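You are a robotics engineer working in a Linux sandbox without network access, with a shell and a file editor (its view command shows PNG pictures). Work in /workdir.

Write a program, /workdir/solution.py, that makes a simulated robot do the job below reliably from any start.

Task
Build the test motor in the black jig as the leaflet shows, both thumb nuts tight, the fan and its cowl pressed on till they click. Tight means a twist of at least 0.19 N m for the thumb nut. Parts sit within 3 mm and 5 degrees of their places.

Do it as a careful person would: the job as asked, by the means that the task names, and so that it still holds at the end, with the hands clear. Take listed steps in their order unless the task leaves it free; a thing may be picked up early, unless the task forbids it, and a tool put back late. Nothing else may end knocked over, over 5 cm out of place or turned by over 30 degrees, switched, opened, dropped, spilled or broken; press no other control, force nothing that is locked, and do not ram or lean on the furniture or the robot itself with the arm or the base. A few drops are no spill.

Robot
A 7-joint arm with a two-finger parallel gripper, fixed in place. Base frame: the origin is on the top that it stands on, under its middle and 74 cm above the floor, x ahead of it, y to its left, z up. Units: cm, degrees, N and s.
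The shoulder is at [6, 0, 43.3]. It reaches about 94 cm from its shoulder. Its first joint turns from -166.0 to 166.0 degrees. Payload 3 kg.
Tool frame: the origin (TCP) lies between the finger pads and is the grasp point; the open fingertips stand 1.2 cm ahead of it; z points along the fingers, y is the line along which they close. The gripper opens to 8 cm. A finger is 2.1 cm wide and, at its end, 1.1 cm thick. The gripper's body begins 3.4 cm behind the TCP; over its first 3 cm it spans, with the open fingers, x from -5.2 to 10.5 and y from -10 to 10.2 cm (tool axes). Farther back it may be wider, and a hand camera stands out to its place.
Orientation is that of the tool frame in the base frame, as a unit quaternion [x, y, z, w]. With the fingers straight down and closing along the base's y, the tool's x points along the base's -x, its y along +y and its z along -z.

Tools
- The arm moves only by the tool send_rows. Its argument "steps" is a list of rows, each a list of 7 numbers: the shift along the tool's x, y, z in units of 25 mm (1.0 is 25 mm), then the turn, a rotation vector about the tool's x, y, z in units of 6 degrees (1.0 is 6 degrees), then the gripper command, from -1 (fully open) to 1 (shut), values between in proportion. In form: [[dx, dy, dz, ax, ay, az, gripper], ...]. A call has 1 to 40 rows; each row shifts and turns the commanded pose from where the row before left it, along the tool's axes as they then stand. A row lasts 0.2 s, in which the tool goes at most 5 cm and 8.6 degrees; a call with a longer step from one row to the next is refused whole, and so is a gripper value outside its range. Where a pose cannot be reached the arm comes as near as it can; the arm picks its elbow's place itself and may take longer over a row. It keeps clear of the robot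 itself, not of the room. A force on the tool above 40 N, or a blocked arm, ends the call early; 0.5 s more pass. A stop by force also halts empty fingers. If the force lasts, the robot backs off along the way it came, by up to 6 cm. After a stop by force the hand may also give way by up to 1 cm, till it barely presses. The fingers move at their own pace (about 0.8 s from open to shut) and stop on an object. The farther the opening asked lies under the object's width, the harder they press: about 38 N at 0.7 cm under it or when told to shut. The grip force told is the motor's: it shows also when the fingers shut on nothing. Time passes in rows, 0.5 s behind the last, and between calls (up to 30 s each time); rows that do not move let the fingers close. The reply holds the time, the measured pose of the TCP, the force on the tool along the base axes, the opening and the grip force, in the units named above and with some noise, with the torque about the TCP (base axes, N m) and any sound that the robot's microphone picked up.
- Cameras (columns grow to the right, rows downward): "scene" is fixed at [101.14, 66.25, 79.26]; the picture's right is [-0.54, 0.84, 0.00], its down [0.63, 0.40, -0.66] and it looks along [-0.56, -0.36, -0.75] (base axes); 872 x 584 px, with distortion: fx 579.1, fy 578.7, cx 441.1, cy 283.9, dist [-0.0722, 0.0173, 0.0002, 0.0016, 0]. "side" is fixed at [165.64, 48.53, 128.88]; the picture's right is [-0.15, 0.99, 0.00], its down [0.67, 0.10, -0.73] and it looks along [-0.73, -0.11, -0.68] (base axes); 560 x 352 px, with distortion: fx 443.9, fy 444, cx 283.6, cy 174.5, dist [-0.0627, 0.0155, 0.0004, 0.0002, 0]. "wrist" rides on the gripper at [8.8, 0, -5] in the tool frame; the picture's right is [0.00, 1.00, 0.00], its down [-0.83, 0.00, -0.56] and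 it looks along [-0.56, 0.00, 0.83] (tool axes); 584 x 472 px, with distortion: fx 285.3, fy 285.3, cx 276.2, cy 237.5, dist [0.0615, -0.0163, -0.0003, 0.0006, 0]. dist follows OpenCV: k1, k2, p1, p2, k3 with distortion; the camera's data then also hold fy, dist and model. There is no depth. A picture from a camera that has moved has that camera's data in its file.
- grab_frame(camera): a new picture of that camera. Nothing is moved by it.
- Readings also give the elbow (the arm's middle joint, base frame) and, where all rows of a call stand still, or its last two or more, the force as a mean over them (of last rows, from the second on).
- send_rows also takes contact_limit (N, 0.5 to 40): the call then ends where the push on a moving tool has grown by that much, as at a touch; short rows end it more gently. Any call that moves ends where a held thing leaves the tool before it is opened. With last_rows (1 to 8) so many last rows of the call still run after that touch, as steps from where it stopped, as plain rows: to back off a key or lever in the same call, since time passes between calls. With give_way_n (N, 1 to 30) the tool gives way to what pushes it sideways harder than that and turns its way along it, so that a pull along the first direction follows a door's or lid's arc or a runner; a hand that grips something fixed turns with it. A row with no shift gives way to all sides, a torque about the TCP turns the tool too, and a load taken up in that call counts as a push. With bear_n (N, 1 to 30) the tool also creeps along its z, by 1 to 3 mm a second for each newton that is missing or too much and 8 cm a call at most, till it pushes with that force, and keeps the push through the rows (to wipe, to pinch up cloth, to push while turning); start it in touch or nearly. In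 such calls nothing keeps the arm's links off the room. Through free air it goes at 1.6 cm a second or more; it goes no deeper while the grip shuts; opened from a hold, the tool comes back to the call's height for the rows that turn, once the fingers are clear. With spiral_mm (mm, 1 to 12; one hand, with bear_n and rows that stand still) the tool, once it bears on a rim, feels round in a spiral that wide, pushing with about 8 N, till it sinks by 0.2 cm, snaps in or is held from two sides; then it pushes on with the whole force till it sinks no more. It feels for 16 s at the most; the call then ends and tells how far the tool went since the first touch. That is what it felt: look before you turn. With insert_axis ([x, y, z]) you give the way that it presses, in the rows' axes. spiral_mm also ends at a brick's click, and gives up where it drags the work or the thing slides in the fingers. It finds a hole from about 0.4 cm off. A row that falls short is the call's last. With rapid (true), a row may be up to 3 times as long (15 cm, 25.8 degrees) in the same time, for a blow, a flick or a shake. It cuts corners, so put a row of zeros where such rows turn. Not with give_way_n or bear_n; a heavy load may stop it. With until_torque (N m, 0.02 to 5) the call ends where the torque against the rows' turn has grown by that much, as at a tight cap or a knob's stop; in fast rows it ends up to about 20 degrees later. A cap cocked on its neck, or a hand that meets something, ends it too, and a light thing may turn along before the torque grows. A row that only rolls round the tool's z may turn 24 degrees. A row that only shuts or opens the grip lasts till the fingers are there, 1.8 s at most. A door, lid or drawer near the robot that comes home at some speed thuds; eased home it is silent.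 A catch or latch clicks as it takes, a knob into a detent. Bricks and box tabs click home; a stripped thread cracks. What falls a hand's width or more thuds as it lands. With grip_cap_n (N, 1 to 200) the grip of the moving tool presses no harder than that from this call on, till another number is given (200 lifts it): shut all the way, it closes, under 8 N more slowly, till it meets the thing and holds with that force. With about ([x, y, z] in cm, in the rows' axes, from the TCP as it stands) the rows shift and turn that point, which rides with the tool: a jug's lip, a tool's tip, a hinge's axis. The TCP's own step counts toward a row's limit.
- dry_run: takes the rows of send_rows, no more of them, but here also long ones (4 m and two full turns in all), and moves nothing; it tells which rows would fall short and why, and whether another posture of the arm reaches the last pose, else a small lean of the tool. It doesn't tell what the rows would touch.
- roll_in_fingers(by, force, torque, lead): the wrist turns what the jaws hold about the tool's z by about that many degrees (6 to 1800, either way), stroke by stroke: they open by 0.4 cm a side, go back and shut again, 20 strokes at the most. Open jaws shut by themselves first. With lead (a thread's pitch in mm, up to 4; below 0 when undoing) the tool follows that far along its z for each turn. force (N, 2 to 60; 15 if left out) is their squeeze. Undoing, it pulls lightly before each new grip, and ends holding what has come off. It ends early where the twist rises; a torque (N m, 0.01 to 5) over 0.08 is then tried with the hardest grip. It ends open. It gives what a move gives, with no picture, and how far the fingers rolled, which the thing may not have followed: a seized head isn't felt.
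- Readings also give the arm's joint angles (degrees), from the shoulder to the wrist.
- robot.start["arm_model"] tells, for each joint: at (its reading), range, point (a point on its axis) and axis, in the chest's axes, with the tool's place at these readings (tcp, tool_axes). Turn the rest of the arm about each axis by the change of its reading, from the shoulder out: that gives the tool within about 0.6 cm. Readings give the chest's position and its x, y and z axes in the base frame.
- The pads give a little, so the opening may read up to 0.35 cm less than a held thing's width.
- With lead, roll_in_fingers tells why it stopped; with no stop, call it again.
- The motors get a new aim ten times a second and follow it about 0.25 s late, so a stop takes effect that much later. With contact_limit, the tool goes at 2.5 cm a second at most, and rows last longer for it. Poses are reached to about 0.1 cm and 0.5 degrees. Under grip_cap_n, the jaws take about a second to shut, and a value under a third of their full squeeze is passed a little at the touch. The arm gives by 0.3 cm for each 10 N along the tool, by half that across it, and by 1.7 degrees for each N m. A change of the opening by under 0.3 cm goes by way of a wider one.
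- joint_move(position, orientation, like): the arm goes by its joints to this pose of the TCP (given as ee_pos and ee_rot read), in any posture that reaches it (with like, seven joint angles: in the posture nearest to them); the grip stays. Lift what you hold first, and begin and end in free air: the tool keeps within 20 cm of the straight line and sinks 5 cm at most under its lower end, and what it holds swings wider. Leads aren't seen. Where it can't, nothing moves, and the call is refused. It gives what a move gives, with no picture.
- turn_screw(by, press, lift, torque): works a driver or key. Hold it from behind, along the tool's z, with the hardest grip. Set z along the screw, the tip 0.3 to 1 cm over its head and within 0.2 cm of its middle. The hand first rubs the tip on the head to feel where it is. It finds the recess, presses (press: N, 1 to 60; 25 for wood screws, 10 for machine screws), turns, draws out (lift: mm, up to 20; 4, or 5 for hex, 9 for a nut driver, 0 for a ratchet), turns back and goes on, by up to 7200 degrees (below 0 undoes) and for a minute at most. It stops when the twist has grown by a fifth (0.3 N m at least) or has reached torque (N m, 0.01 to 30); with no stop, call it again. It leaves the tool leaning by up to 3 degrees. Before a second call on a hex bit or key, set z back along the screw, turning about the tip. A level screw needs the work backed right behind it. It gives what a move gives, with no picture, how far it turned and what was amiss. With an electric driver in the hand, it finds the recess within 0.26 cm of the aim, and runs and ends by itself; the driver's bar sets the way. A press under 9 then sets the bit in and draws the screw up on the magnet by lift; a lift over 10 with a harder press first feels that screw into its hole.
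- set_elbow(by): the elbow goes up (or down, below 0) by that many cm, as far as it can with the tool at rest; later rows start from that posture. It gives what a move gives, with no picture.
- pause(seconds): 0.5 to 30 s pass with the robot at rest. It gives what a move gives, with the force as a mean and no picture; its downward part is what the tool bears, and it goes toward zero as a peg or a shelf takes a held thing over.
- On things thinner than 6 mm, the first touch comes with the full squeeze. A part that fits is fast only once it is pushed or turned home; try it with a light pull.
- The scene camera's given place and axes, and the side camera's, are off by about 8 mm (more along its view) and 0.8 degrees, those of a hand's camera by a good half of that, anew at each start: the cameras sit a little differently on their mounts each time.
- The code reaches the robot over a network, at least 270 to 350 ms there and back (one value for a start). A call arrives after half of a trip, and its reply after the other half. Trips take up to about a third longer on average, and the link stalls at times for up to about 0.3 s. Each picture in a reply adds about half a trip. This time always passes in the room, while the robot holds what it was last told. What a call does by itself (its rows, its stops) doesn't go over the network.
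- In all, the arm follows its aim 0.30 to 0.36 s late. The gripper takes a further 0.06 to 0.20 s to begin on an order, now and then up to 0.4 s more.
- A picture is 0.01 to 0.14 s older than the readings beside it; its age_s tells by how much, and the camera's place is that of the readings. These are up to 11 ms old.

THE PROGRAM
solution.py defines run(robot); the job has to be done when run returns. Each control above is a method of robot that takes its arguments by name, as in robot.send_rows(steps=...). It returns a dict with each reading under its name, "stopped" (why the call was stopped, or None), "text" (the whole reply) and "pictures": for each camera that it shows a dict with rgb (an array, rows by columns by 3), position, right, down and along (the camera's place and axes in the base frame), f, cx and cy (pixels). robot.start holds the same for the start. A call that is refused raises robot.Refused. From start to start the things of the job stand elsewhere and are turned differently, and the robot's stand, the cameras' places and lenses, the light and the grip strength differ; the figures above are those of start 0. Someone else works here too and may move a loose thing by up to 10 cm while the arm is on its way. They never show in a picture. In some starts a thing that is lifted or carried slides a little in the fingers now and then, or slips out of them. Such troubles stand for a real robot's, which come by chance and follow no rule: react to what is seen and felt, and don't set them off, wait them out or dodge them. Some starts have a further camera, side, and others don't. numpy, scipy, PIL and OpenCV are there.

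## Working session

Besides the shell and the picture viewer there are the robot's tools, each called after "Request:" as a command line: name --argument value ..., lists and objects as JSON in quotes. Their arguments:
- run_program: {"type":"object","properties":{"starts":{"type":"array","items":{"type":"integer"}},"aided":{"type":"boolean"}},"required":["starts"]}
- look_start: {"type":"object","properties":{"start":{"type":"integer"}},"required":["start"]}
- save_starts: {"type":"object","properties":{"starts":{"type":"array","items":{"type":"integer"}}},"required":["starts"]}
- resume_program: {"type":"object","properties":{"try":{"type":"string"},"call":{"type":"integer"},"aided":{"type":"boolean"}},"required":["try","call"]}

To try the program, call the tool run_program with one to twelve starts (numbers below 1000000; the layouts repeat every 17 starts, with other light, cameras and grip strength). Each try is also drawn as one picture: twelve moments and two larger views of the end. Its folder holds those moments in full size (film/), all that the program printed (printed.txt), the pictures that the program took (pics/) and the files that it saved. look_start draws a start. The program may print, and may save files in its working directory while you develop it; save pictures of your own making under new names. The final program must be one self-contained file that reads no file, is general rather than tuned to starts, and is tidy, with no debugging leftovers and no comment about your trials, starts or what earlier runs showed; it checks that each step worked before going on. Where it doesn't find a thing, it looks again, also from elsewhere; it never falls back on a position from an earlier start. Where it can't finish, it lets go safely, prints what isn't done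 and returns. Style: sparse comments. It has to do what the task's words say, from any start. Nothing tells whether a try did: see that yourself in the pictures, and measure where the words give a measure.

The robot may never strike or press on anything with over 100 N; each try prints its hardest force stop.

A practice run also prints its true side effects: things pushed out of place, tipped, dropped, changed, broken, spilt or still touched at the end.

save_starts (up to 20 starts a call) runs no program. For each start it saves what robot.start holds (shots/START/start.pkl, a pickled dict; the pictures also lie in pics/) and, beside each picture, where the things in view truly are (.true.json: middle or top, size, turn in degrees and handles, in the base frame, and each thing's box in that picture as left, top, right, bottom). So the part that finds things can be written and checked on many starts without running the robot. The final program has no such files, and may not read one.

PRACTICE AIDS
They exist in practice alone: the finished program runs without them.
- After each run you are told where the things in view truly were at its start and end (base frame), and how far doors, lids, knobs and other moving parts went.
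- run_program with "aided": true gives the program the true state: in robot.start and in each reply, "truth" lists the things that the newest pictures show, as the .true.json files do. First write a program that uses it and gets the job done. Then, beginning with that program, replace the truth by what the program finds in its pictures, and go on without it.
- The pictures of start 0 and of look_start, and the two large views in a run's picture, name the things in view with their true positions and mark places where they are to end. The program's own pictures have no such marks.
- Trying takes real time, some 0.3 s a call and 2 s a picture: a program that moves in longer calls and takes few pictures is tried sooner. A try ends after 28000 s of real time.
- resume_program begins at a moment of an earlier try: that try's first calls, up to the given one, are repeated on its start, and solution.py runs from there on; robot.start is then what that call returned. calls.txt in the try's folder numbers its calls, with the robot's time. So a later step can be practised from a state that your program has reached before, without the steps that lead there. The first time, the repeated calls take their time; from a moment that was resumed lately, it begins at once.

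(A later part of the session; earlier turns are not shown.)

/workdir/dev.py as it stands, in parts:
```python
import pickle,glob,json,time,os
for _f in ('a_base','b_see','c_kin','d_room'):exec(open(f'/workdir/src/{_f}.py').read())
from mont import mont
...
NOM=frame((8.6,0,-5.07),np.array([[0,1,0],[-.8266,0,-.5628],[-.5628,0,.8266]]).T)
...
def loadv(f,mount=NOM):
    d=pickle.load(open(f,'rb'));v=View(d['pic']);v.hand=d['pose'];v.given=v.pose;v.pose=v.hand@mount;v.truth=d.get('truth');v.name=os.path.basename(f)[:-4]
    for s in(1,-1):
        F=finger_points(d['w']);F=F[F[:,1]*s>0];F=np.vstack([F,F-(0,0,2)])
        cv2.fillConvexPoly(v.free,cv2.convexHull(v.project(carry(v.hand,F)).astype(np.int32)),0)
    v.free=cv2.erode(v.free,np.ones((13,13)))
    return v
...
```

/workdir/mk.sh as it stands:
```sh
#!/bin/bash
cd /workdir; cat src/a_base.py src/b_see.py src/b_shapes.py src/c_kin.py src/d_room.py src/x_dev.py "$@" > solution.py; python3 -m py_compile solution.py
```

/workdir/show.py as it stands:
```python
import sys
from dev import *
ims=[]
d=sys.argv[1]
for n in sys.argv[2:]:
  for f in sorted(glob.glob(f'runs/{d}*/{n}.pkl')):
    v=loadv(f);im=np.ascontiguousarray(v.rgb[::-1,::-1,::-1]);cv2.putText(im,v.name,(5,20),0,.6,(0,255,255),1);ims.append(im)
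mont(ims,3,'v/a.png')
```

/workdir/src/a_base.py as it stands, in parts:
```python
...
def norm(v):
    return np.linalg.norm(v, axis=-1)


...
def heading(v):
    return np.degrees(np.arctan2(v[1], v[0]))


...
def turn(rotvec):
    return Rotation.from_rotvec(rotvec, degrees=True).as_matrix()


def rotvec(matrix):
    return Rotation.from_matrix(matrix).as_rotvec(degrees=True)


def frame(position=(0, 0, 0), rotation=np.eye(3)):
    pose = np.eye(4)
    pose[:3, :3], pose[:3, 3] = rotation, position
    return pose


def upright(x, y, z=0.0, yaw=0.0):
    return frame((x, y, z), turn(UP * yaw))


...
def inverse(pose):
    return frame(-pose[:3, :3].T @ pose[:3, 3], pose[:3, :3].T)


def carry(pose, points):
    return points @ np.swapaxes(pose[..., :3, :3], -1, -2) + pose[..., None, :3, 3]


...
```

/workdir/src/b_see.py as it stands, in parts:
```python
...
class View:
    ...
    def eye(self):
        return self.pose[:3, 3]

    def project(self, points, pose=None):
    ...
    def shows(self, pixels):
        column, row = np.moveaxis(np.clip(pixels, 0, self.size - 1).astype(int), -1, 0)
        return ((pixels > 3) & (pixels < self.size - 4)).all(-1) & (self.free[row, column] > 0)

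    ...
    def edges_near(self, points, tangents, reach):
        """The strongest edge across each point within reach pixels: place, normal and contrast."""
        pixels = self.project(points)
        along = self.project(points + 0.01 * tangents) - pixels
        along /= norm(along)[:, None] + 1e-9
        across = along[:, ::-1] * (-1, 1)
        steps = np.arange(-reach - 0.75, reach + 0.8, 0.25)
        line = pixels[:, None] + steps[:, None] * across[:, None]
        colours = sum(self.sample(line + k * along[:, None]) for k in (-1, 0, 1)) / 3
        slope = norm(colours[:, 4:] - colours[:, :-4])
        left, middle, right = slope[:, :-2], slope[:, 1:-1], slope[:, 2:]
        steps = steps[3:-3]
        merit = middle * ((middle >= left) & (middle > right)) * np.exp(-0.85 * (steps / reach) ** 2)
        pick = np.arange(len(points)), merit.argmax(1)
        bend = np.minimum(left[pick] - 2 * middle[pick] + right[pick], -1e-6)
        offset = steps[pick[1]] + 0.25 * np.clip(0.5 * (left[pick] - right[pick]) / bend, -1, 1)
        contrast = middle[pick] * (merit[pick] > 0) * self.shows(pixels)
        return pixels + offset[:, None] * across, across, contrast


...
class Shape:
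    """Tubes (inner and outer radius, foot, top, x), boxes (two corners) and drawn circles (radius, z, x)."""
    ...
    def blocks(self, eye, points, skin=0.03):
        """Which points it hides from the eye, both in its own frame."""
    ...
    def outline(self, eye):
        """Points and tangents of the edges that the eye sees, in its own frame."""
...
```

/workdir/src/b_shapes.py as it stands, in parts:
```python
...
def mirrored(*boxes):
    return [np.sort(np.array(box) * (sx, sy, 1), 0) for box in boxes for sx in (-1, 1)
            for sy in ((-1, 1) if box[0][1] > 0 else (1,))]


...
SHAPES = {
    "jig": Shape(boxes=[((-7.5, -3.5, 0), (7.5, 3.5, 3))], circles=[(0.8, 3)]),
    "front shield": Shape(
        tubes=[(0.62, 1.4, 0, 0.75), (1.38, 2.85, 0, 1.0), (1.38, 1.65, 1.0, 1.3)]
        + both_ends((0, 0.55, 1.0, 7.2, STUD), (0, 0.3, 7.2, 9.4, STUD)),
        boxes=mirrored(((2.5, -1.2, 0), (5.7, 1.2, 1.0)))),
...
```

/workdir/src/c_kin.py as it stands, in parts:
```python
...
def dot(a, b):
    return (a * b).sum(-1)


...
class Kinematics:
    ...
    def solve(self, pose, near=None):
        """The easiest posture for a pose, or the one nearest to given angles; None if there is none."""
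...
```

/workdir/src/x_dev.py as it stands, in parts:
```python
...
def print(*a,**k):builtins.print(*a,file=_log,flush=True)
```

Request:
run_program --starts '[9,10,11,12,13,14,16]' --aided true

```text
start 9: the program ran to its end; ended at 70 s after 43 calls; force stops 0; side effects: none; picture: runs/017_start9/film.png
truly, at the start (base frame, cm): front end shield middle [78.9, -10.2, 4.7], turned 92.0 degrees; ball bearing middle [88.4, 1.5, 0.6], turned 45.0 degrees; wound stator middle [64.7, -8.9, 2.5], turned 151.0 degrees; motor rotor middle [66.3, -18.1, 5.7], turned -164.0 degrees; ball bearing middle [37.7, -6.7, 0.6], turned -99.0 degrees; housing ring middle [89.5, -12.9, 3.1], turned -18.0 degrees; rear end shield middle [53.5, -16.6, 0.8], turned -11.0 degrees; thumb nut middle [20.7, -17.9, 1.5], turned 159.0 degrees; thumb nut middle [56.7, 3.9, 1.5], turned 120.0 degrees; cooling fan middle [41.6, -14.2, 1.0], turned 179.0 degrees; fan cowl middle [44.5, 5.8, 1.5], turned 4.0 degrees
truly, at the end (base frame, cm): front end shield middle [78.9, -10.2, 4.7], turned 92.0 degrees; ball bearing middle [88.4, 1.5, 0.6], turned 45.0 degrees; wound stator middle [64.7, -8.9, 2.5], turned 151.0 degrees; motor rotor middle [66.3, -18.1, 5.7], turned -164.0 degrees; ball bearing middle [37.7, -6.7, 0.6], turned -99.0 degrees; housing ring middle [89.5, -12.9, 3.1], turned -18.0 degrees; rear end shield middle [53.5, -16.6, 0.8], turned -11.0 degrees; thumb nut middle [56.7, 3.9, 1.5], turned 120.0 degrees; cooling fan middle [41.6, -14.2, 1.0], turned 179.0 degrees; fan cowl middle [44.5, 5.8, 1.5], turned 4.0 degrees; leaflet middle [68.5, -41.9, 13.3], turned 175.0 degrees; magnifying glass middle [24.0, -40.0, 0.9], turned 165.0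 degrees

start 10: the program ran to its end; ended at 62 s after 36 calls; force stops 0; side effects: none; picture: runs/017_start10/film.png
truly, at the start (base frame, cm): front end shield middle [37.7, -27.9, 4.7], turned 34.0 degrees; ball bearing middle [22.3, -41.8, 0.6], turned -124.0 degrees; wound stator middle [6.0, -28.9, 2.5], turned 61.0 degrees; motor rotor middle [46.0, -50.9, 5.7], turned 2.0 degrees; ball bearing middle [23.6, -24.7, 0.6], turned -167.0 degrees; housing ring middle [18.8, -30.2, 3.1], turned -60.0 degrees; rear end shield middle [37.0, -56.2, 0.8], turned -31.0 degrees; thumb nut middle [50.2, -58.8, 1.5], turned 148.0 degrees; thumb nut middle [45.2, -65.9, 1.5], turned 42.0 degrees; cooling fan middle [64.0, -52.6, 1.0], turned 121.0 degrees; fan cowl middle [61.7, -39.1, 1.5], turned -153.0 degrees; leaflet middle [41.0, -0.7, 13.3], turned -47.0 degrees
truly, at the end (base frame, cm): front end shield middle [37.7, -27.9, 4.7], turned 34.0 degrees; ball bearing middle [22.3, -41.8, 0.6], turned -124.0 degrees; wound stator middle [6.0, -28.9, 2.5], turned 61.0 degrees; motor rotor middle [46.0, -50.9, 5.7], turned 2.0 degrees; ball bearing middle [23.6, -24.7, 0.6], turned -167.0 degrees; housing ring middle [18.8, -30.2, 3.1], turned -60.0 degrees; rear end shield middle [37.0, -56.2, 0.8], turned -31.0 degrees; thumb nut middle [50.2, -58.8, 1.5], turned 148.0 degrees; thumb nut middle [45.2, -65.9, 1.5], turned 42.0 degrees; cooling fan middle [64.0, -52.6, 1.0], turned 121.0 degrees; fan cowl middle [61.7, -39.1, 1.5], turned -153.0 degrees; leaflet middle [41.0, -0.7, 13.3], turned -47.0 degrees

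start 11: the program ran to its end; ended at 64 s after 38 calls; force stops 0; side effects: none; picture: runs/017_start11/film.png
truly, at the start (base frame, cm): front end shield middle [43.2, -49.4, 4.7], turned -27.0 degrees; ball bearing middle [46.2, -40.8, 0.6], turned -136.0 degrees; wound stator middle [70.3, -48.9, 2.5], turned 20.0 degrees; motor rotor middle [28.6, -16.1, 5.7], turned -158.0 degrees; ball bearing middle [66.5, -36.2, 0.6], turned -51.0 degrees; housing ring middle [62.5, -22.4, 3.1], turned -16.0 degrees; rear end shield middle [26.4, -6.1, 0.8], turned 28.0 degrees; thumb nut middle [39.2, -3.7, 1.5], turned -28.0 degrees; thumb nut middle [25.4, -26.9, 1.5], turned -92.0 degrees; cooling fan middle [10.9, 11.9, 1.0], turned 130.0 degrees; fan cowl middle [24.3, 10.7, 1.5], turned 58.0 degrees; leaflet middle [18.8, -50.2, 13.3], turned 138.0 degrees; magnifying glass middle [-4.2, -24.0, 0.9], turned 120.0 degrees
truly, at the end (base frame, cm): front end shield middle [43.2, -49.4, 4.7], turned -27.0 degrees; ball bearing middle [46.2, -40.8, 0.6], turned -136.0 degrees; wound stator middle [70.3, -48.9, 2.5], turned 20.0 degrees; motor rotor middle [28.6, -16.1, 5.7], turned -158.0 degrees; ball bearing middle [66.5, -36.2, 0.6], turned -51.0 degrees; housing ring middle [62.5, -22.4, 3.1], turned -16.0 degrees; rear end shield middle [26.4, -6.1, 0.8], turned 28.0 degrees; thumb nut middle [39.2, -3.7, 1.5], turned -28.0 degrees; thumb nut middle [25.4, -26.9, 1.5], turned -92.0 degrees; cooling fan middle [10.9, 11.9, 1.0], turned 130.0 degrees; fan cowl middle [24.3, 10.7, 1.5], turned 58.0 degrees; leaflet middle [18.8, -50.2, 13.3], turned 138.0 degrees

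start 12: the program ran to its end; ended at 68 s after 42 calls; force stops 0; side effects: none; picture: runs/017_start12/film.png
truly, at the start (base frame, cm): front end shield middle [50.6, 15.4, 4.7], turned 2.0 degrees; ball bearing middle [85.9, 13.3, 0.6], turned 65.0 degrees; wound stator middle [52.5, 37.5, 2.5], turned 165.0 degrees; motor rotor middle [55.9, 5.8, 5.7], turned 81.0 degrees; ball bearing middle [63.6, 34.6, 0.6], turned -23.0 degrees; housing ring middle [75.0, 18.7, 3.1], turned 130.0 degrees; rear end shield middle [33.8, 27.2, 0.8], turned -116.0 degrees; thumb nut middle [70.2, 31.4, 1.5], turned 51.0 degrees; thumb nut middle [39.6, 37.2, 1.5], turned -119.0 degrees; cooling fan middle [9.0, 18.2, 1.0], turned 5.0 degrees; fan cowl middle [35.8, 2.5, 1.5], turned -177.0 degrees
truly, at the end (base frame, cm): front end shield middle [50.6, 15.4, 4.7], turned 2.0 degrees; ball bearing middle [85.9, 13.3, 0.6], turned 65.0 degrees; wound stator middle [52.5, 37.5, 2.5], turned 165.0 degrees; motor rotor middle [55.9, 5.8, 5.7], turned 81.0 degrees; ball bearing middle [63.6, 34.6, 0.6], turned -23.0 degrees; housing ring middle [75.0, 18.7, 3.1], turned 130.0 degrees; rear end shield middle [33.8, 27.2, 0.8], turned -116.0 degrees; thumb nut middle [70.2, 31.4, 1.5], turned 51.0 degrees; thumb nut middle [39.6, 37.2, 1.5], turned -119.0 degrees; cooling fan middle [9.0, 18.2, 1.0], turned 5.0 degrees; fan cowl middle [35.8, 2.5, 1.5], turned -177.0 degrees; leaflet middle [68.2, -12.2, 13.3], turned 178.0 degrees

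start 13: the program ran to its end; ended at 68 s after 42 calls; force stops 0; side effects: none; picture: runs/017_start13/film.png
truly, at the start (base frame, cm): front end shield middle [50.5, 24.6, 4.7], turned 24.0 degrees; ball bearing middle [46.8, 44.5, 0.6], turned 26.0 degrees; wound stator middle [59.2, 62.9, 2.5], turned 116.0 degrees; motor rotor middle [46.1, 10.2, 5.7], turned -42.0 degrees; ball bearing middle [54.8, 41.2, 0.6], turned 0.0 degrees; housing ring middle [64.2, 44.5, 3.1], turned 96.0 degrees; rear end shield middle [25.1, 7.8, 0.8], turned 76.0 degrees; thumb nut middle [31.7, -3.8, 1.5], turned -169.0 degrees; thumb nut middle [34.8, 17.3, 1.5], turned 86.0 degrees; cooling fan middle [20.0, 26.5, 1.0], turned -3.0 degrees; fan cowl middle [40.2, 0.3, 1.5], turned -154.0 degrees; magnifying glass middle [45.3, -11.3, 0.9], turned -150.0 degrees; leaflet middle [74.2, 22.3, 13.3], turned -136.0 degrees
truly, at the end (base frame, cm): front end shield middle [50.5, 24.6, 4.7], turned 24.0 degrees; ball bearing middle [46.8, 44.5, 0.6], turned 26.0 degrees; wound stator middle [59.2, 62.9, 2.5], turned 116.0 degrees; motor rotor middle [46.1, 10.2, 5.7], turned -42.0 degrees; ball bearing middle [54.8, 41.2, 0.6], turned 0.0 degrees; housing ring middle [64.2, 44.5, 3.1], turned 96.0 degrees; rear end shield middle [25.1, 7.8, 0.8], turned 76.0 degrees; thumb nut middle [31.7, -3.8, 1.5], turned -169.0 degrees; thumb nut middle [34.8, 17.3, 1.5], turned 86.0 degrees; cooling fan middle [20.0, 26.5, 1.0], turned -3.0 degrees; fan cowl middle [40.2, 0.3, 1.5], turned -154.0 degrees; leaflet middle [74.2, 22.3, 13.3], turned -136.0 degrees; magnifying glass middle [45.3, -11.3, 0.9], turned -150.0 degrees

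start 14: the program ran to its end; ended at 67 s after 40 calls; force stops 0; side effects: none; picture: runs/017_start14/film.png
truly, at the start (base frame, cm): front end shield middle [73.8, 15.3, 4.7], turned -60.0 degrees; ball bearing middle [60.5, 37.6, 0.6], turned -63.0 degrees; wound stator middle [83.9, 19.6, 2.5], turned -65.0 degrees; motor rotor middle [32.5, 35.3, 5.7], turned -165.0 degrees; ball bearing middle [55.5, 18.5, 0.6], turned 138.0 degrees; housing ring middle [61.2, 4.8, 3.1], turned 59.0 degrees; rear end shield middle [18.9, 30.2, 0.8], turned -28.0 degrees; thumb nut middle [35.3, 20.1, 1.5], turned 166.0 degrees; thumb nut middle [47.9, 13.8, 1.5], turned 57.0 degrees; cooling fan middle [12.3, 17.0, 1.0], turned 171.0 degrees; fan cowl middle [50.1, 5.6, 1.5], turned 114.0 degrees
truly, at the end (base frame, cm): front end shield middle [73.8, 15.3, 4.7], turned -60.0 degrees; ball bearing middle [60.5, 37.6, 0.6], turned -63.0 degrees; wound stator middle [83.9, 19.6, 2.5], turned -65.0 degrees; motor rotor middle [32.5, 35.3, 5.7], turned -165.0 degrees; ball bearing middle [55.5, 18.5, 0.6], turned 138.0 degrees; housing ring middle [61.2, 4.8, 3.1], turned 59.0 degrees; rear end shield middle [18.9, 30.2, 0.8], turned -28.0 degrees; thumb nut middle [35.3, 20.1, 1.5], turned 166.0 degrees; thumb nut middle [47.9, 13.8, 1.5], turned 57.0 degrees; cooling fan middle [12.3, 17.0, 1.0], turned 171.0 degrees; fan cowl middle [50.1, 5.6, 1.5], turned 114.0 degrees; leaflet middle [60.0, -13.1, 13.3], turned -177.0 degrees

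start 16: the program ran to its end; ended at 76 s after 40 calls; force stops 0; side effects: none; picture: runs/017_start16/film.png
truly, at the start (base frame, cm): front end shield middle [56.4, -56.2, 4.7], turned 146.0 degrees; ball bearing middle [46.6, -57.8, 0.6], turned 82.0 degrees; wound stator middle [36.1, -68.8, 2.5], turned 155.0 degrees; motor rotor middle [13.8, -31.4, 5.7], turned -27.0 degrees; ball bearing middle [47.4, -50.4, 0.6], turned -21.0 degrees; housing ring middle [45.6, -40.4, 3.1], turned 127.0 degrees; rear end shield middle [2.6, -21.8, 0.8], turned 177.0 degrees; thumb nut middle [20.5, -28.9, 1.5], turned 26.0 degrees; thumb nut middle [35.3, -27.6, 1.5], turned 15.0 degrees; cooling fan middle [27.8, -22.1, 1.0], turned 86.0 degrees; fan cowl middle [22.7, -49.0, 1.5], turned 160.0 degrees
truly, at the end (base frame, cm): front end shield middle [56.4, -56.2, 4.7], turned 146.0 degrees; ball bearing middle [46.6, -57.8, 0.6], turned 82.0 degrees; wound stator middle [36.1, -68.8, 2.5], turned 155.0 degrees; motor rotor middle [13.8, -31.4, 5.7], turned -27.0 degrees; ball bearing middle [47.4, -50.4, 0.6], turned -21.0 degrees; housing ring middle [45.6, -40.4, 3.1], turned 127.0 degrees; rear end shield middle [2.6, -21.8, 0.8], turned 177.0 degrees; thumb nut middle [20.5, -28.9, 1.5], turned 26.0 degrees; thumb nut middle [35.3, -27.6, 1.5], turned 15.0 degrees; cooling fan middle [27.8, -22.1, 1.0], turned 86.0 degrees; fan cowl middle [22.7, -49.0, 1.5], turned 160.0 degrees; leaflet middle [15.4, -77.3, 13.3], turned 135.0 degrees
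```

```bash
cd /workdir && grep -h -v '\[' runs/017*/log.txt; python3 show.py 016_start5 's?' 'u?' && python3 -c "
import cv2;i=cv2.imread('v/a.png');cv2.imwrite('v/a.png',cv2.resize(i,None,fx=.8,fy=.8,interpolation=cv2.INTER_AREA))"
```

```text
10 30.5 -40.5 315
u0 none
u1 none
u2 none
11 39.5 -17.5 135
s8 no clear way for the arm
12 50.0 26.0 180
13 38.5 31.0 225
14 50.0 28.0 180
16 32.5 -38.5 135
9 48.0 -4.5 180
```

View /workdir/v/a.png

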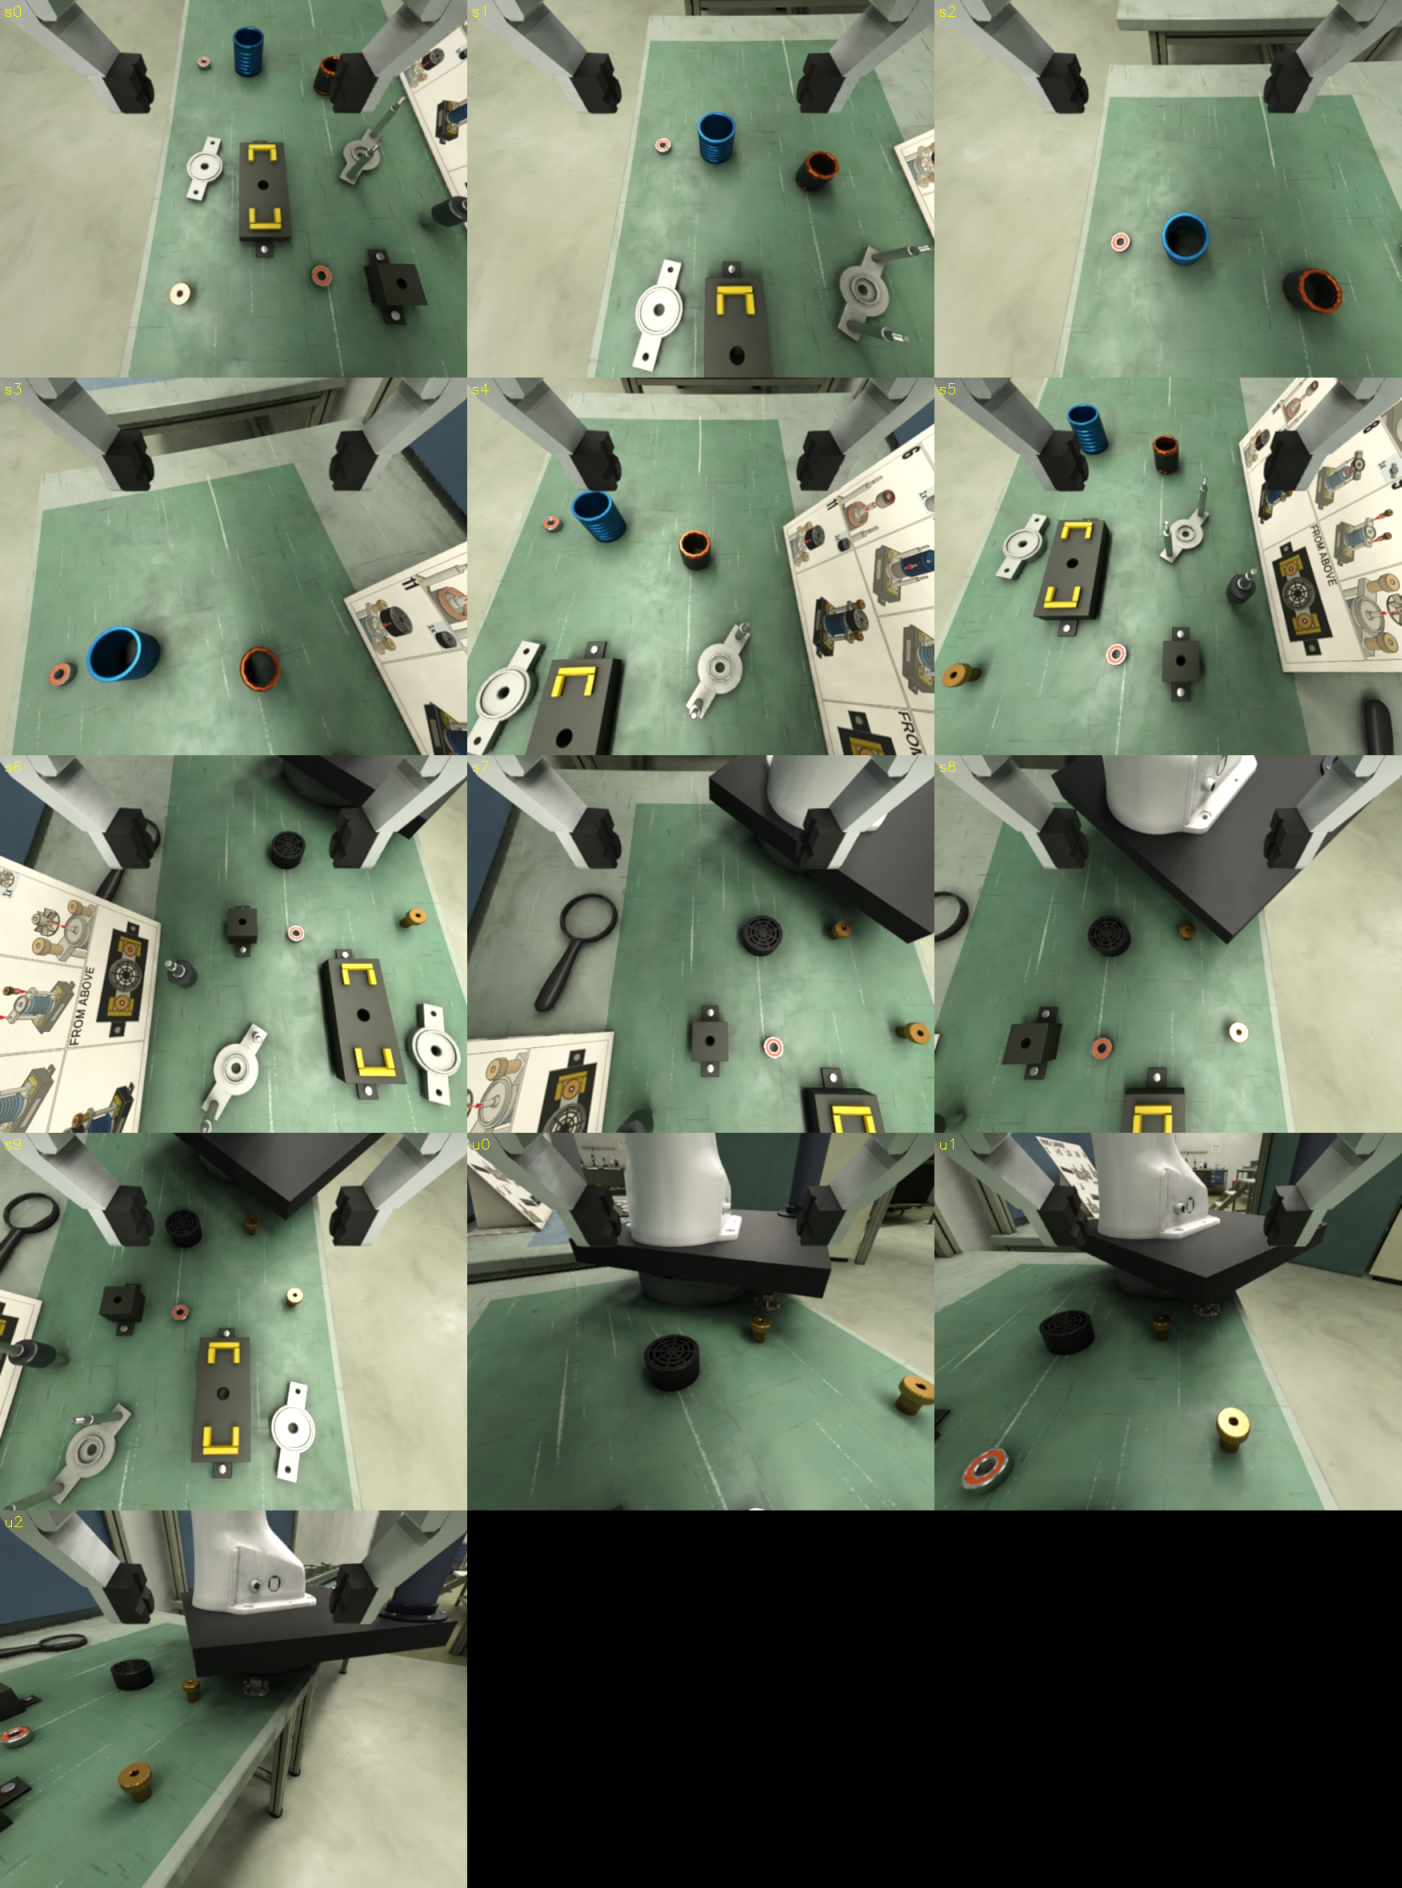

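```bash
cd /workdir
cat > src/b_fit.py <<'E'


# ---------------------------------------------------------------- fitting shapes to edges

def nudged(pose, change):
    return pose @ frame(change[:3], turn(change[3:6]))


def match(shape, pose, view, reach, hidden=None):
    """The shape's visible edge points, each with the picture's nearest edge: place, normal and weight."""
    lines = shape.outline(carry(inverse(pose), view.eye[None])[0])
    points = carry(pose, lines[:, :3])
    keep = view.shows(view.project(points))
    for other, place in hidden or ():
        local = inverse(place)
        keep &= ~other.blocks(carry(local, view.eye[None])[0], carry(local, points))
    if not keep.any():
        return np.zeros((0, 3)), np.zeros((0, 2)), np.zeros((0, 2)), np.zeros(0)
    pixels, normals, contrast = view.edges_near(points[keep], lines[keep, 3:] @ pose[:3, :3].T, reach)
    return lines[keep, :3], pixels, normals, np.clip(contrast / 0.12 - 0.3, 0, 1)


def fit(shape, pose, views, slack, reaches=(6, 3, 2, 1.5), hidden=None, mount_slack=0):
    """Moves a shape, within slack along and about its axes, till its edges lie on those of the pictures.

    Gives the pose, the share of the edges that were found, and the change of the camera on its mount."""
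    scale = np.r_[slack, np.zeros(6) + mount_slack]
    free, cameras = np.flatnonzero(scale), [view.pose for view in views]
    x = np.zeros(12)

    def misses(x):
        place, mount = nudged(pose, x * scale), nudged(np.eye(4), (x * scale)[6:])
        return np.concatenate([dot(view.project(carry(place, points), camera @ mount) - pixels, normals)
                               for view, camera, (points, pixels, normals, _) in zip(views, cameras, found)])

    for reach in reaches:
        found = [match(shape, nudged(pose, x * scale), view, reach, hidden) for view in views]
        weight = np.concatenate([item[3] for item in found])
        if len(weight) < 12:
            return pose, 0.0, np.eye(4)
        miss = misses(x)
        slope = np.array([(misses(x + 1e-3 * np.eye(12)[i]) - miss) / 1e-3 for i in free])
        step = np.zeros(len(free))
        for _ in range(6):
            trust = weight / (1 + ((miss + step @ slope) / (0.25 * reach)) ** 2)
            step = -np.linalg.solve(slope * trust @ slope.T + np.eye(len(free)), slope @ (trust * miss) + x[free])
        x[free] += step
        for view, camera in zip(views, cameras):
            view.pose = nudged(camera, (x * scale)[6:])
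    support = np.mean(weight * (abs(misses(x)) < 0.8))
    return nudged(pose, x * scale), support, nudged(np.eye(4), (x * scale)[6:])
E
python3 - <<'E'
s=open('/workdir/src/b_see.py').read()
s=s.replace("slope = norm(colours[:, 4:] - colours[:, :-4])","slope = norm(colours[:, 4:] - colours[:, :-4]) / (norm(colours[:, 2:-2]) + 25)")
open('/workdir/src/b_see.py','w').write(s)
s=open('/workdir/dev.py').read()
s=s.replace("('a_base','b_see','c_kin','d_room')","('a_base','b_see','b_shapes','b_fit','c_kin','d_room')")
s+='''
def rundir(s):return glob.glob(f'/workdir/runs/01[67]_start{s}')[0]
def truth(s):return json.load(open(f'/workdir/shots/{s}/pics/000_scene.true.json'))['things']
NAMES=['front shield','bearing','stator','rotor','bearing','housing','rear shield','nut','nut','fan','cowl']
LAY=[s for s in range(17) if s!=15]
'''
open('/workdir/dev.py','w').write(s)
s=open('/workdir/mk.sh').read().replace('src/b_shapes.py','src/b_shapes.py src/b_fit.py');open('/workdir/mk.sh','w').write(s)
E
cat > t12.py <<'E'
from dev import *
jigs=pickle.load(open('jigs.pkl','rb'));out={}
G=Shape(boxes=mirrored(((5.7,-2.1,3),(6.7,2.1,3.7)),((3.6,1.25,3),(5.7,2.1,3.7)),((7.5,-1.4,0),(10.5,1.4,.4))))
def vec6(M):return np.r_[M[:3,3],rotvec(inverse(NOM)[:3,:3]@M[:3,:3])]
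for s in LAY:
    t=time.time()
    V=[loadv(f) for f in sorted(glob.glob(rundir(s)+'/*.pkl'))];S=[v for v in V if v.name[0]=='s'];C=[v for v in V if v.name[0]=='c']
    J=upright(*jigs[s][:2],0,jigs[s][2]);M=NOM
    J=max((fit(SHAPES['jig'],J@upright(dx,dy),S[:1],(2,2,0,0,0,4),(8,6,4,3,2)) for dx in(-1.5,0,1.5) for dy in(-1.5,0,1.5)),key=lambda r:r[1])[0]
    def cal(V,J,M,re):
        for v in V:v.pose=v.hand@M
        for r in re:
            J,sup,d=fit(SHAPES['jig'],J,V,(1,1,0,0,0,2),r,[(G,J)],(.4,.4,.4,.6,.6,.6));M=M@d
        return J,M,sup
    J1,M1,s1=cal(S,J,M,[(8,6,4,3),(2,1.5)])
    J2,M2,s2=cal(C,J1,M1,[(6,4,3),(2,1.5)])
    J3,M3,s3=cal(V,J2,M2,[(2,1.5)])
    print(s,J3[:2,3],round(heading(J3[:3,0]),2),vec6(M3).round(2),'S',(vec6(M1)-vec6(M3)).round(2),'C',(vec6(M2)-vec6(M3)).round(2),round(s1,2),round(s2,2),round(time.time()-t,1));out[s]=(J3,M3)
pickle.dump(out,open('cal.pkl','wb'))
E
python3 t12.py
```

```text
0 [39.466 30.285] 43.98 [ 8.55 -0.27 -4.91 -0.08  0.04  1.  ] S [ 0.05  0.08  0.05 -0.24  0.07 -1.04] C [-0.03 -0.02  0.01  0.05  0.06  0.43] 0.42 0.25 0.8
1 [49.997 15.994] 0.03 [ 8.03 -0.41 -5.06  0.11  0.38 -0.25] S [ 0.28 -0.03  0.12  0.23  0.01  0.13] C [-0.01 -0.01 -0.04  0.09  0.04 -0.04] 0.59 0.74 0.9
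2 [50.012 -4.021] 0.8 [ 8.52 -0.15 -4.67  0.12  0.59 -0.87] S [-0.17 -0.02  0.02  0.28 -0.07  0.77] C [-0.01 -0.09 -0.01  0.06  0.28 -0.68] 0.43 0.51 0.6
3 [50.002  3.984] -0.43 [ 9.28 -0.21 -5.58  0.15 -0.18  0.46] S [ 0.07  0.24 -0.17 -0.03 -0.32 -0.4 ] C [-0.05  0.01 -0.02  0.17 -0.03  0.23] 0.5 0.59 0.7
4 [31.196 26.216] 43.04 [ 8.46  0.36 -5.34 -0.18 -0.52  1.68] S [ 0.1   0.42 -0.2   0.11 -0.64 -2.27] C [-0.03  0.19 -0.03  0.1  -0.61  0.37] 0.37 0.28 0.9
5 [38.148 32.506] 44.5 [ 9.   -0.16 -5.24 -0.56 -0.1   0.66] S [ 0.11  0.01  0.06 -0.18 -0.01 -0.5 ] C [-0.    0.01  0.01 -0.01 -0.03  0.54] 0.53 0.6 0.7
6 [44.997 -1.005] 0.02 [ 8.41  0.14 -5.2  -0.27 -0.07  0.12] S [ 0.65 -0.23  0.07 -0.49  0.36  0.35] C [-0.06  0.05 -0.02  0.2  -0.15 -0.14] 0.53 0.8 0.6
7 [50.002 -3.991] -0.22 [ 9.3   0.21 -5.32  0.1  -0.17 -0.12] S [-0.21  0.13  0.01 -0.33 -0.17 -0.29] C [-0.08  0.12 -0.05  0.26 -0.35  0.95] 0.53 0.63 0.9
8 [51.596  5.971] -0.5 [ 8.49 -0.18 -4.57 -0.36  0.16  0.48] S [ 0.5   0.01  0.16 -0.8   0.09 -0.58] C [ 0.05  0.14  0.1  -0.28 -0.46  0.19] 0.4 0.49 0.8
9 [49.763 -3.326] 1.48 [ 8.34  0.46 -5.26  0.92 -0.91 -2.28] S [-0.04 -0.13  0.26 -0.12  0.64  2.15] C [ 0.05  0.05  0.06 -0.22 -0.12  0.3 ] 0.32 0.15 0.7
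10 [ 31.711 -40.155] 135.1 [ 8.85 -0.3  -5.67  0.09  0.2   0.34] S [-0.1   0.36  0.35 -0.19 -0.68 -0.01] C [-0.04 -0.07 -0.1   0.23  0.22 -0.64] 0.65 0.3 0.6
11 [ 39.278 -16.555] 135.57 [ 8.46 -0.25 -4.81 -0.14  0.48 -0.09] S [ 0.37  0.18  0.25 -0.43 -0.41  0.34] C [-0.05  0.06 -0.06  0.27 -0.17  0.09] 0.55 0.3 0.7
12 [50.012 26.024] -0.05 [ 8.31  0.27 -5.24  0.44  0.25  0.2 ] S [ 0.1   0.05 -0.17 -0.11 -0.11 -0.08] C [ 0.07  0.03  0.06 -0.26 -0.08 -0.22] 0.67 0.89 0.8
13 [38.19  32.531] 45.0 [ 8.33 -0.36 -4.66 -0.01  0.21 -0.57] S [-0.11 -0.01  0.03  0.2   0.01  0.09] C [-0.01  0.03 -0.    0.01 -0.09 -0.33] 0.62 0.76 0.9
14 [49.996 25.995] -0.06 [ 8.91 -0.02 -4.91 -0.19 -0.14  0.18] S [-0.14  0.22 -0.15  0.28 -0.27 -0.3 ] C [-0.02  0.11 -0.    0.07 -0.33  0.59] 0.56 0.72 1.0
16 [ 32.552 -38.178] 135.16 [ 8.39 -0.11 -4.52 -0.16  0.47 -0.07] S [ 0.25  0.14  0.13 -0.62 -0.29  0.19] C [ 0.    0.03 -0.02  0.02 -0.12 -0.33] 0.39 0.45 1.0
```

```bash
cd /workdir && ls -la . src && cat mk.sh && wc -l src/*
```

```text
.:
total 184
drwxr-xr-x  9 agent agent  4096 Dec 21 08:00 .
drwxr-xr-x 22 root  root   4096 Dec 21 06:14 ..
drwxr-xr-x  2 agent agent  4096 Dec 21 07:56 __pycache__
-rw-r--r--  1 agent agent   941 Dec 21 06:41 armstart.pkl
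-rw-r--r--  1 agent agent  5306 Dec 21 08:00 cal.pkl
-rw-r--r--  1 agent agent  1553 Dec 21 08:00 dev.py
-rw-r--r--  1 agent agent  3131 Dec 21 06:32 fit0.py
-rw-r--r--  1 agent agent  1111 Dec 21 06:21 geo.py
-rw-r--r--  1 agent agent   850 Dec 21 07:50 jigs.pkl
-rw-r--r--  1 agent agent  2171 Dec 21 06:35 lib0.py
-rw-r--r--  1 agent agent  3453 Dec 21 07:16 main0.py
-rw-r--r--  1 agent agent  1380 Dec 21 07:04 main1.py
-rw-r--r--  1 agent agent  3417 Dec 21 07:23 main2.py
-rw-r--r--  1 agent agent  1381 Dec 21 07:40 main3.py
-rw-r--r--  1 agent agent  1966 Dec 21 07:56 main4.py
-rwxr-xr-x  1 agent agent   179 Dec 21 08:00 mk.sh
-rw-r--r--  1 agent agent   403 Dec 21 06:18 mont.py
-rw-r--r--  1 agent agent   278 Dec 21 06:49 mount15.pkl
drwxr-xr-x  2 agent agent  4096 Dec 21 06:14 pics
drwxr-xr-x 31 agent agent  4096 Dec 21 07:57 runs
drwxr-xr-x 23 agent agent  4096 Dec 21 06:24 shots
-rw-r--r--  1 agent agent   273 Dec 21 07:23 show.py
-rw-r--r--  1 agent agent 26520 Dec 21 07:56 solution.py
drwxr-xr-x  2 agent agent  4096 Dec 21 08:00 src
drwxr-xr-x  3 agent agent  4096 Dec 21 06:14 start0
-rw-r--r--  1 agent agent   969 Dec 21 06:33 t1.py
-rw-r--r--  1 agent agent   865 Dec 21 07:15 t10.py
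-rw-r--r--  1 agent agent  1730 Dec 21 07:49 t11.py
-rw-r--r--  1 agent agent  1159 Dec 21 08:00 t12.py
-rw-r--r--  1 agent agent  1121 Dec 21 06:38 t2.py
-rw-r--r--  1 agent agent  1596 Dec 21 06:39 t3.py
-rw-r--r--  1 agent agent  1451 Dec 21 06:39 t4.py
-rw-r--r--  1 agent agent   957 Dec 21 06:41 t5.py
-rw-r--r--  1 agent agent  1388 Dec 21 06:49 t6.py
-rw-r--r--  1 agent agent  1707 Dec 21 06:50 t7.py
-rw-r--r--  1 agent agent  2158 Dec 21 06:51 t8.py
-rw-r--r--  1 agent agent  1150 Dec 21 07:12 t9.py
drwxr-xr-x  2 agent agent  4096 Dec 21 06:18 v

src:
total 48
drwxr-xr-x 2 agent agent 4096 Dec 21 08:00 .
drwxr-xr-x 9 agent agent 4096 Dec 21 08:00 ..
-rw-r--r-- 1 agent agent 1678 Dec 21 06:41 a_base.py
-rw-r--r-- 1 agent agent 2584 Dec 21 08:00 b_fit.py
-rw-r--r-- 1 agent agent 6817 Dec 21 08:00 b_see.py
-rw-r--r-- 1 agent agent 1419 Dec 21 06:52 b_shapes.py
-rw-r--r-- 1 agent agent 6245 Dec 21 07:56 c_kin.py
-rw-r--r-- 1 agent agent 6873 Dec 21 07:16 d_room.py
-rw-r--r-- 1 agent agent 1554 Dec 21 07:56 x_dev.py
#!/bin/bash
cd /workdir; cat src/a_base.py src/b_see.py src/b_shapes.py src/b_fit.py src/c_kin.py src/d_room.py src/x_dev.py "$@" > solution.py; python3 -m py_compile solution.py
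   76 src/a_base.py
   51 src/b_fit.py
  131 src/b_see.py
   29 src/b_shapes.py
  127 src/c_kin.py
  146 src/d_room.py
   25 src/x_dev.py
  585 total
```

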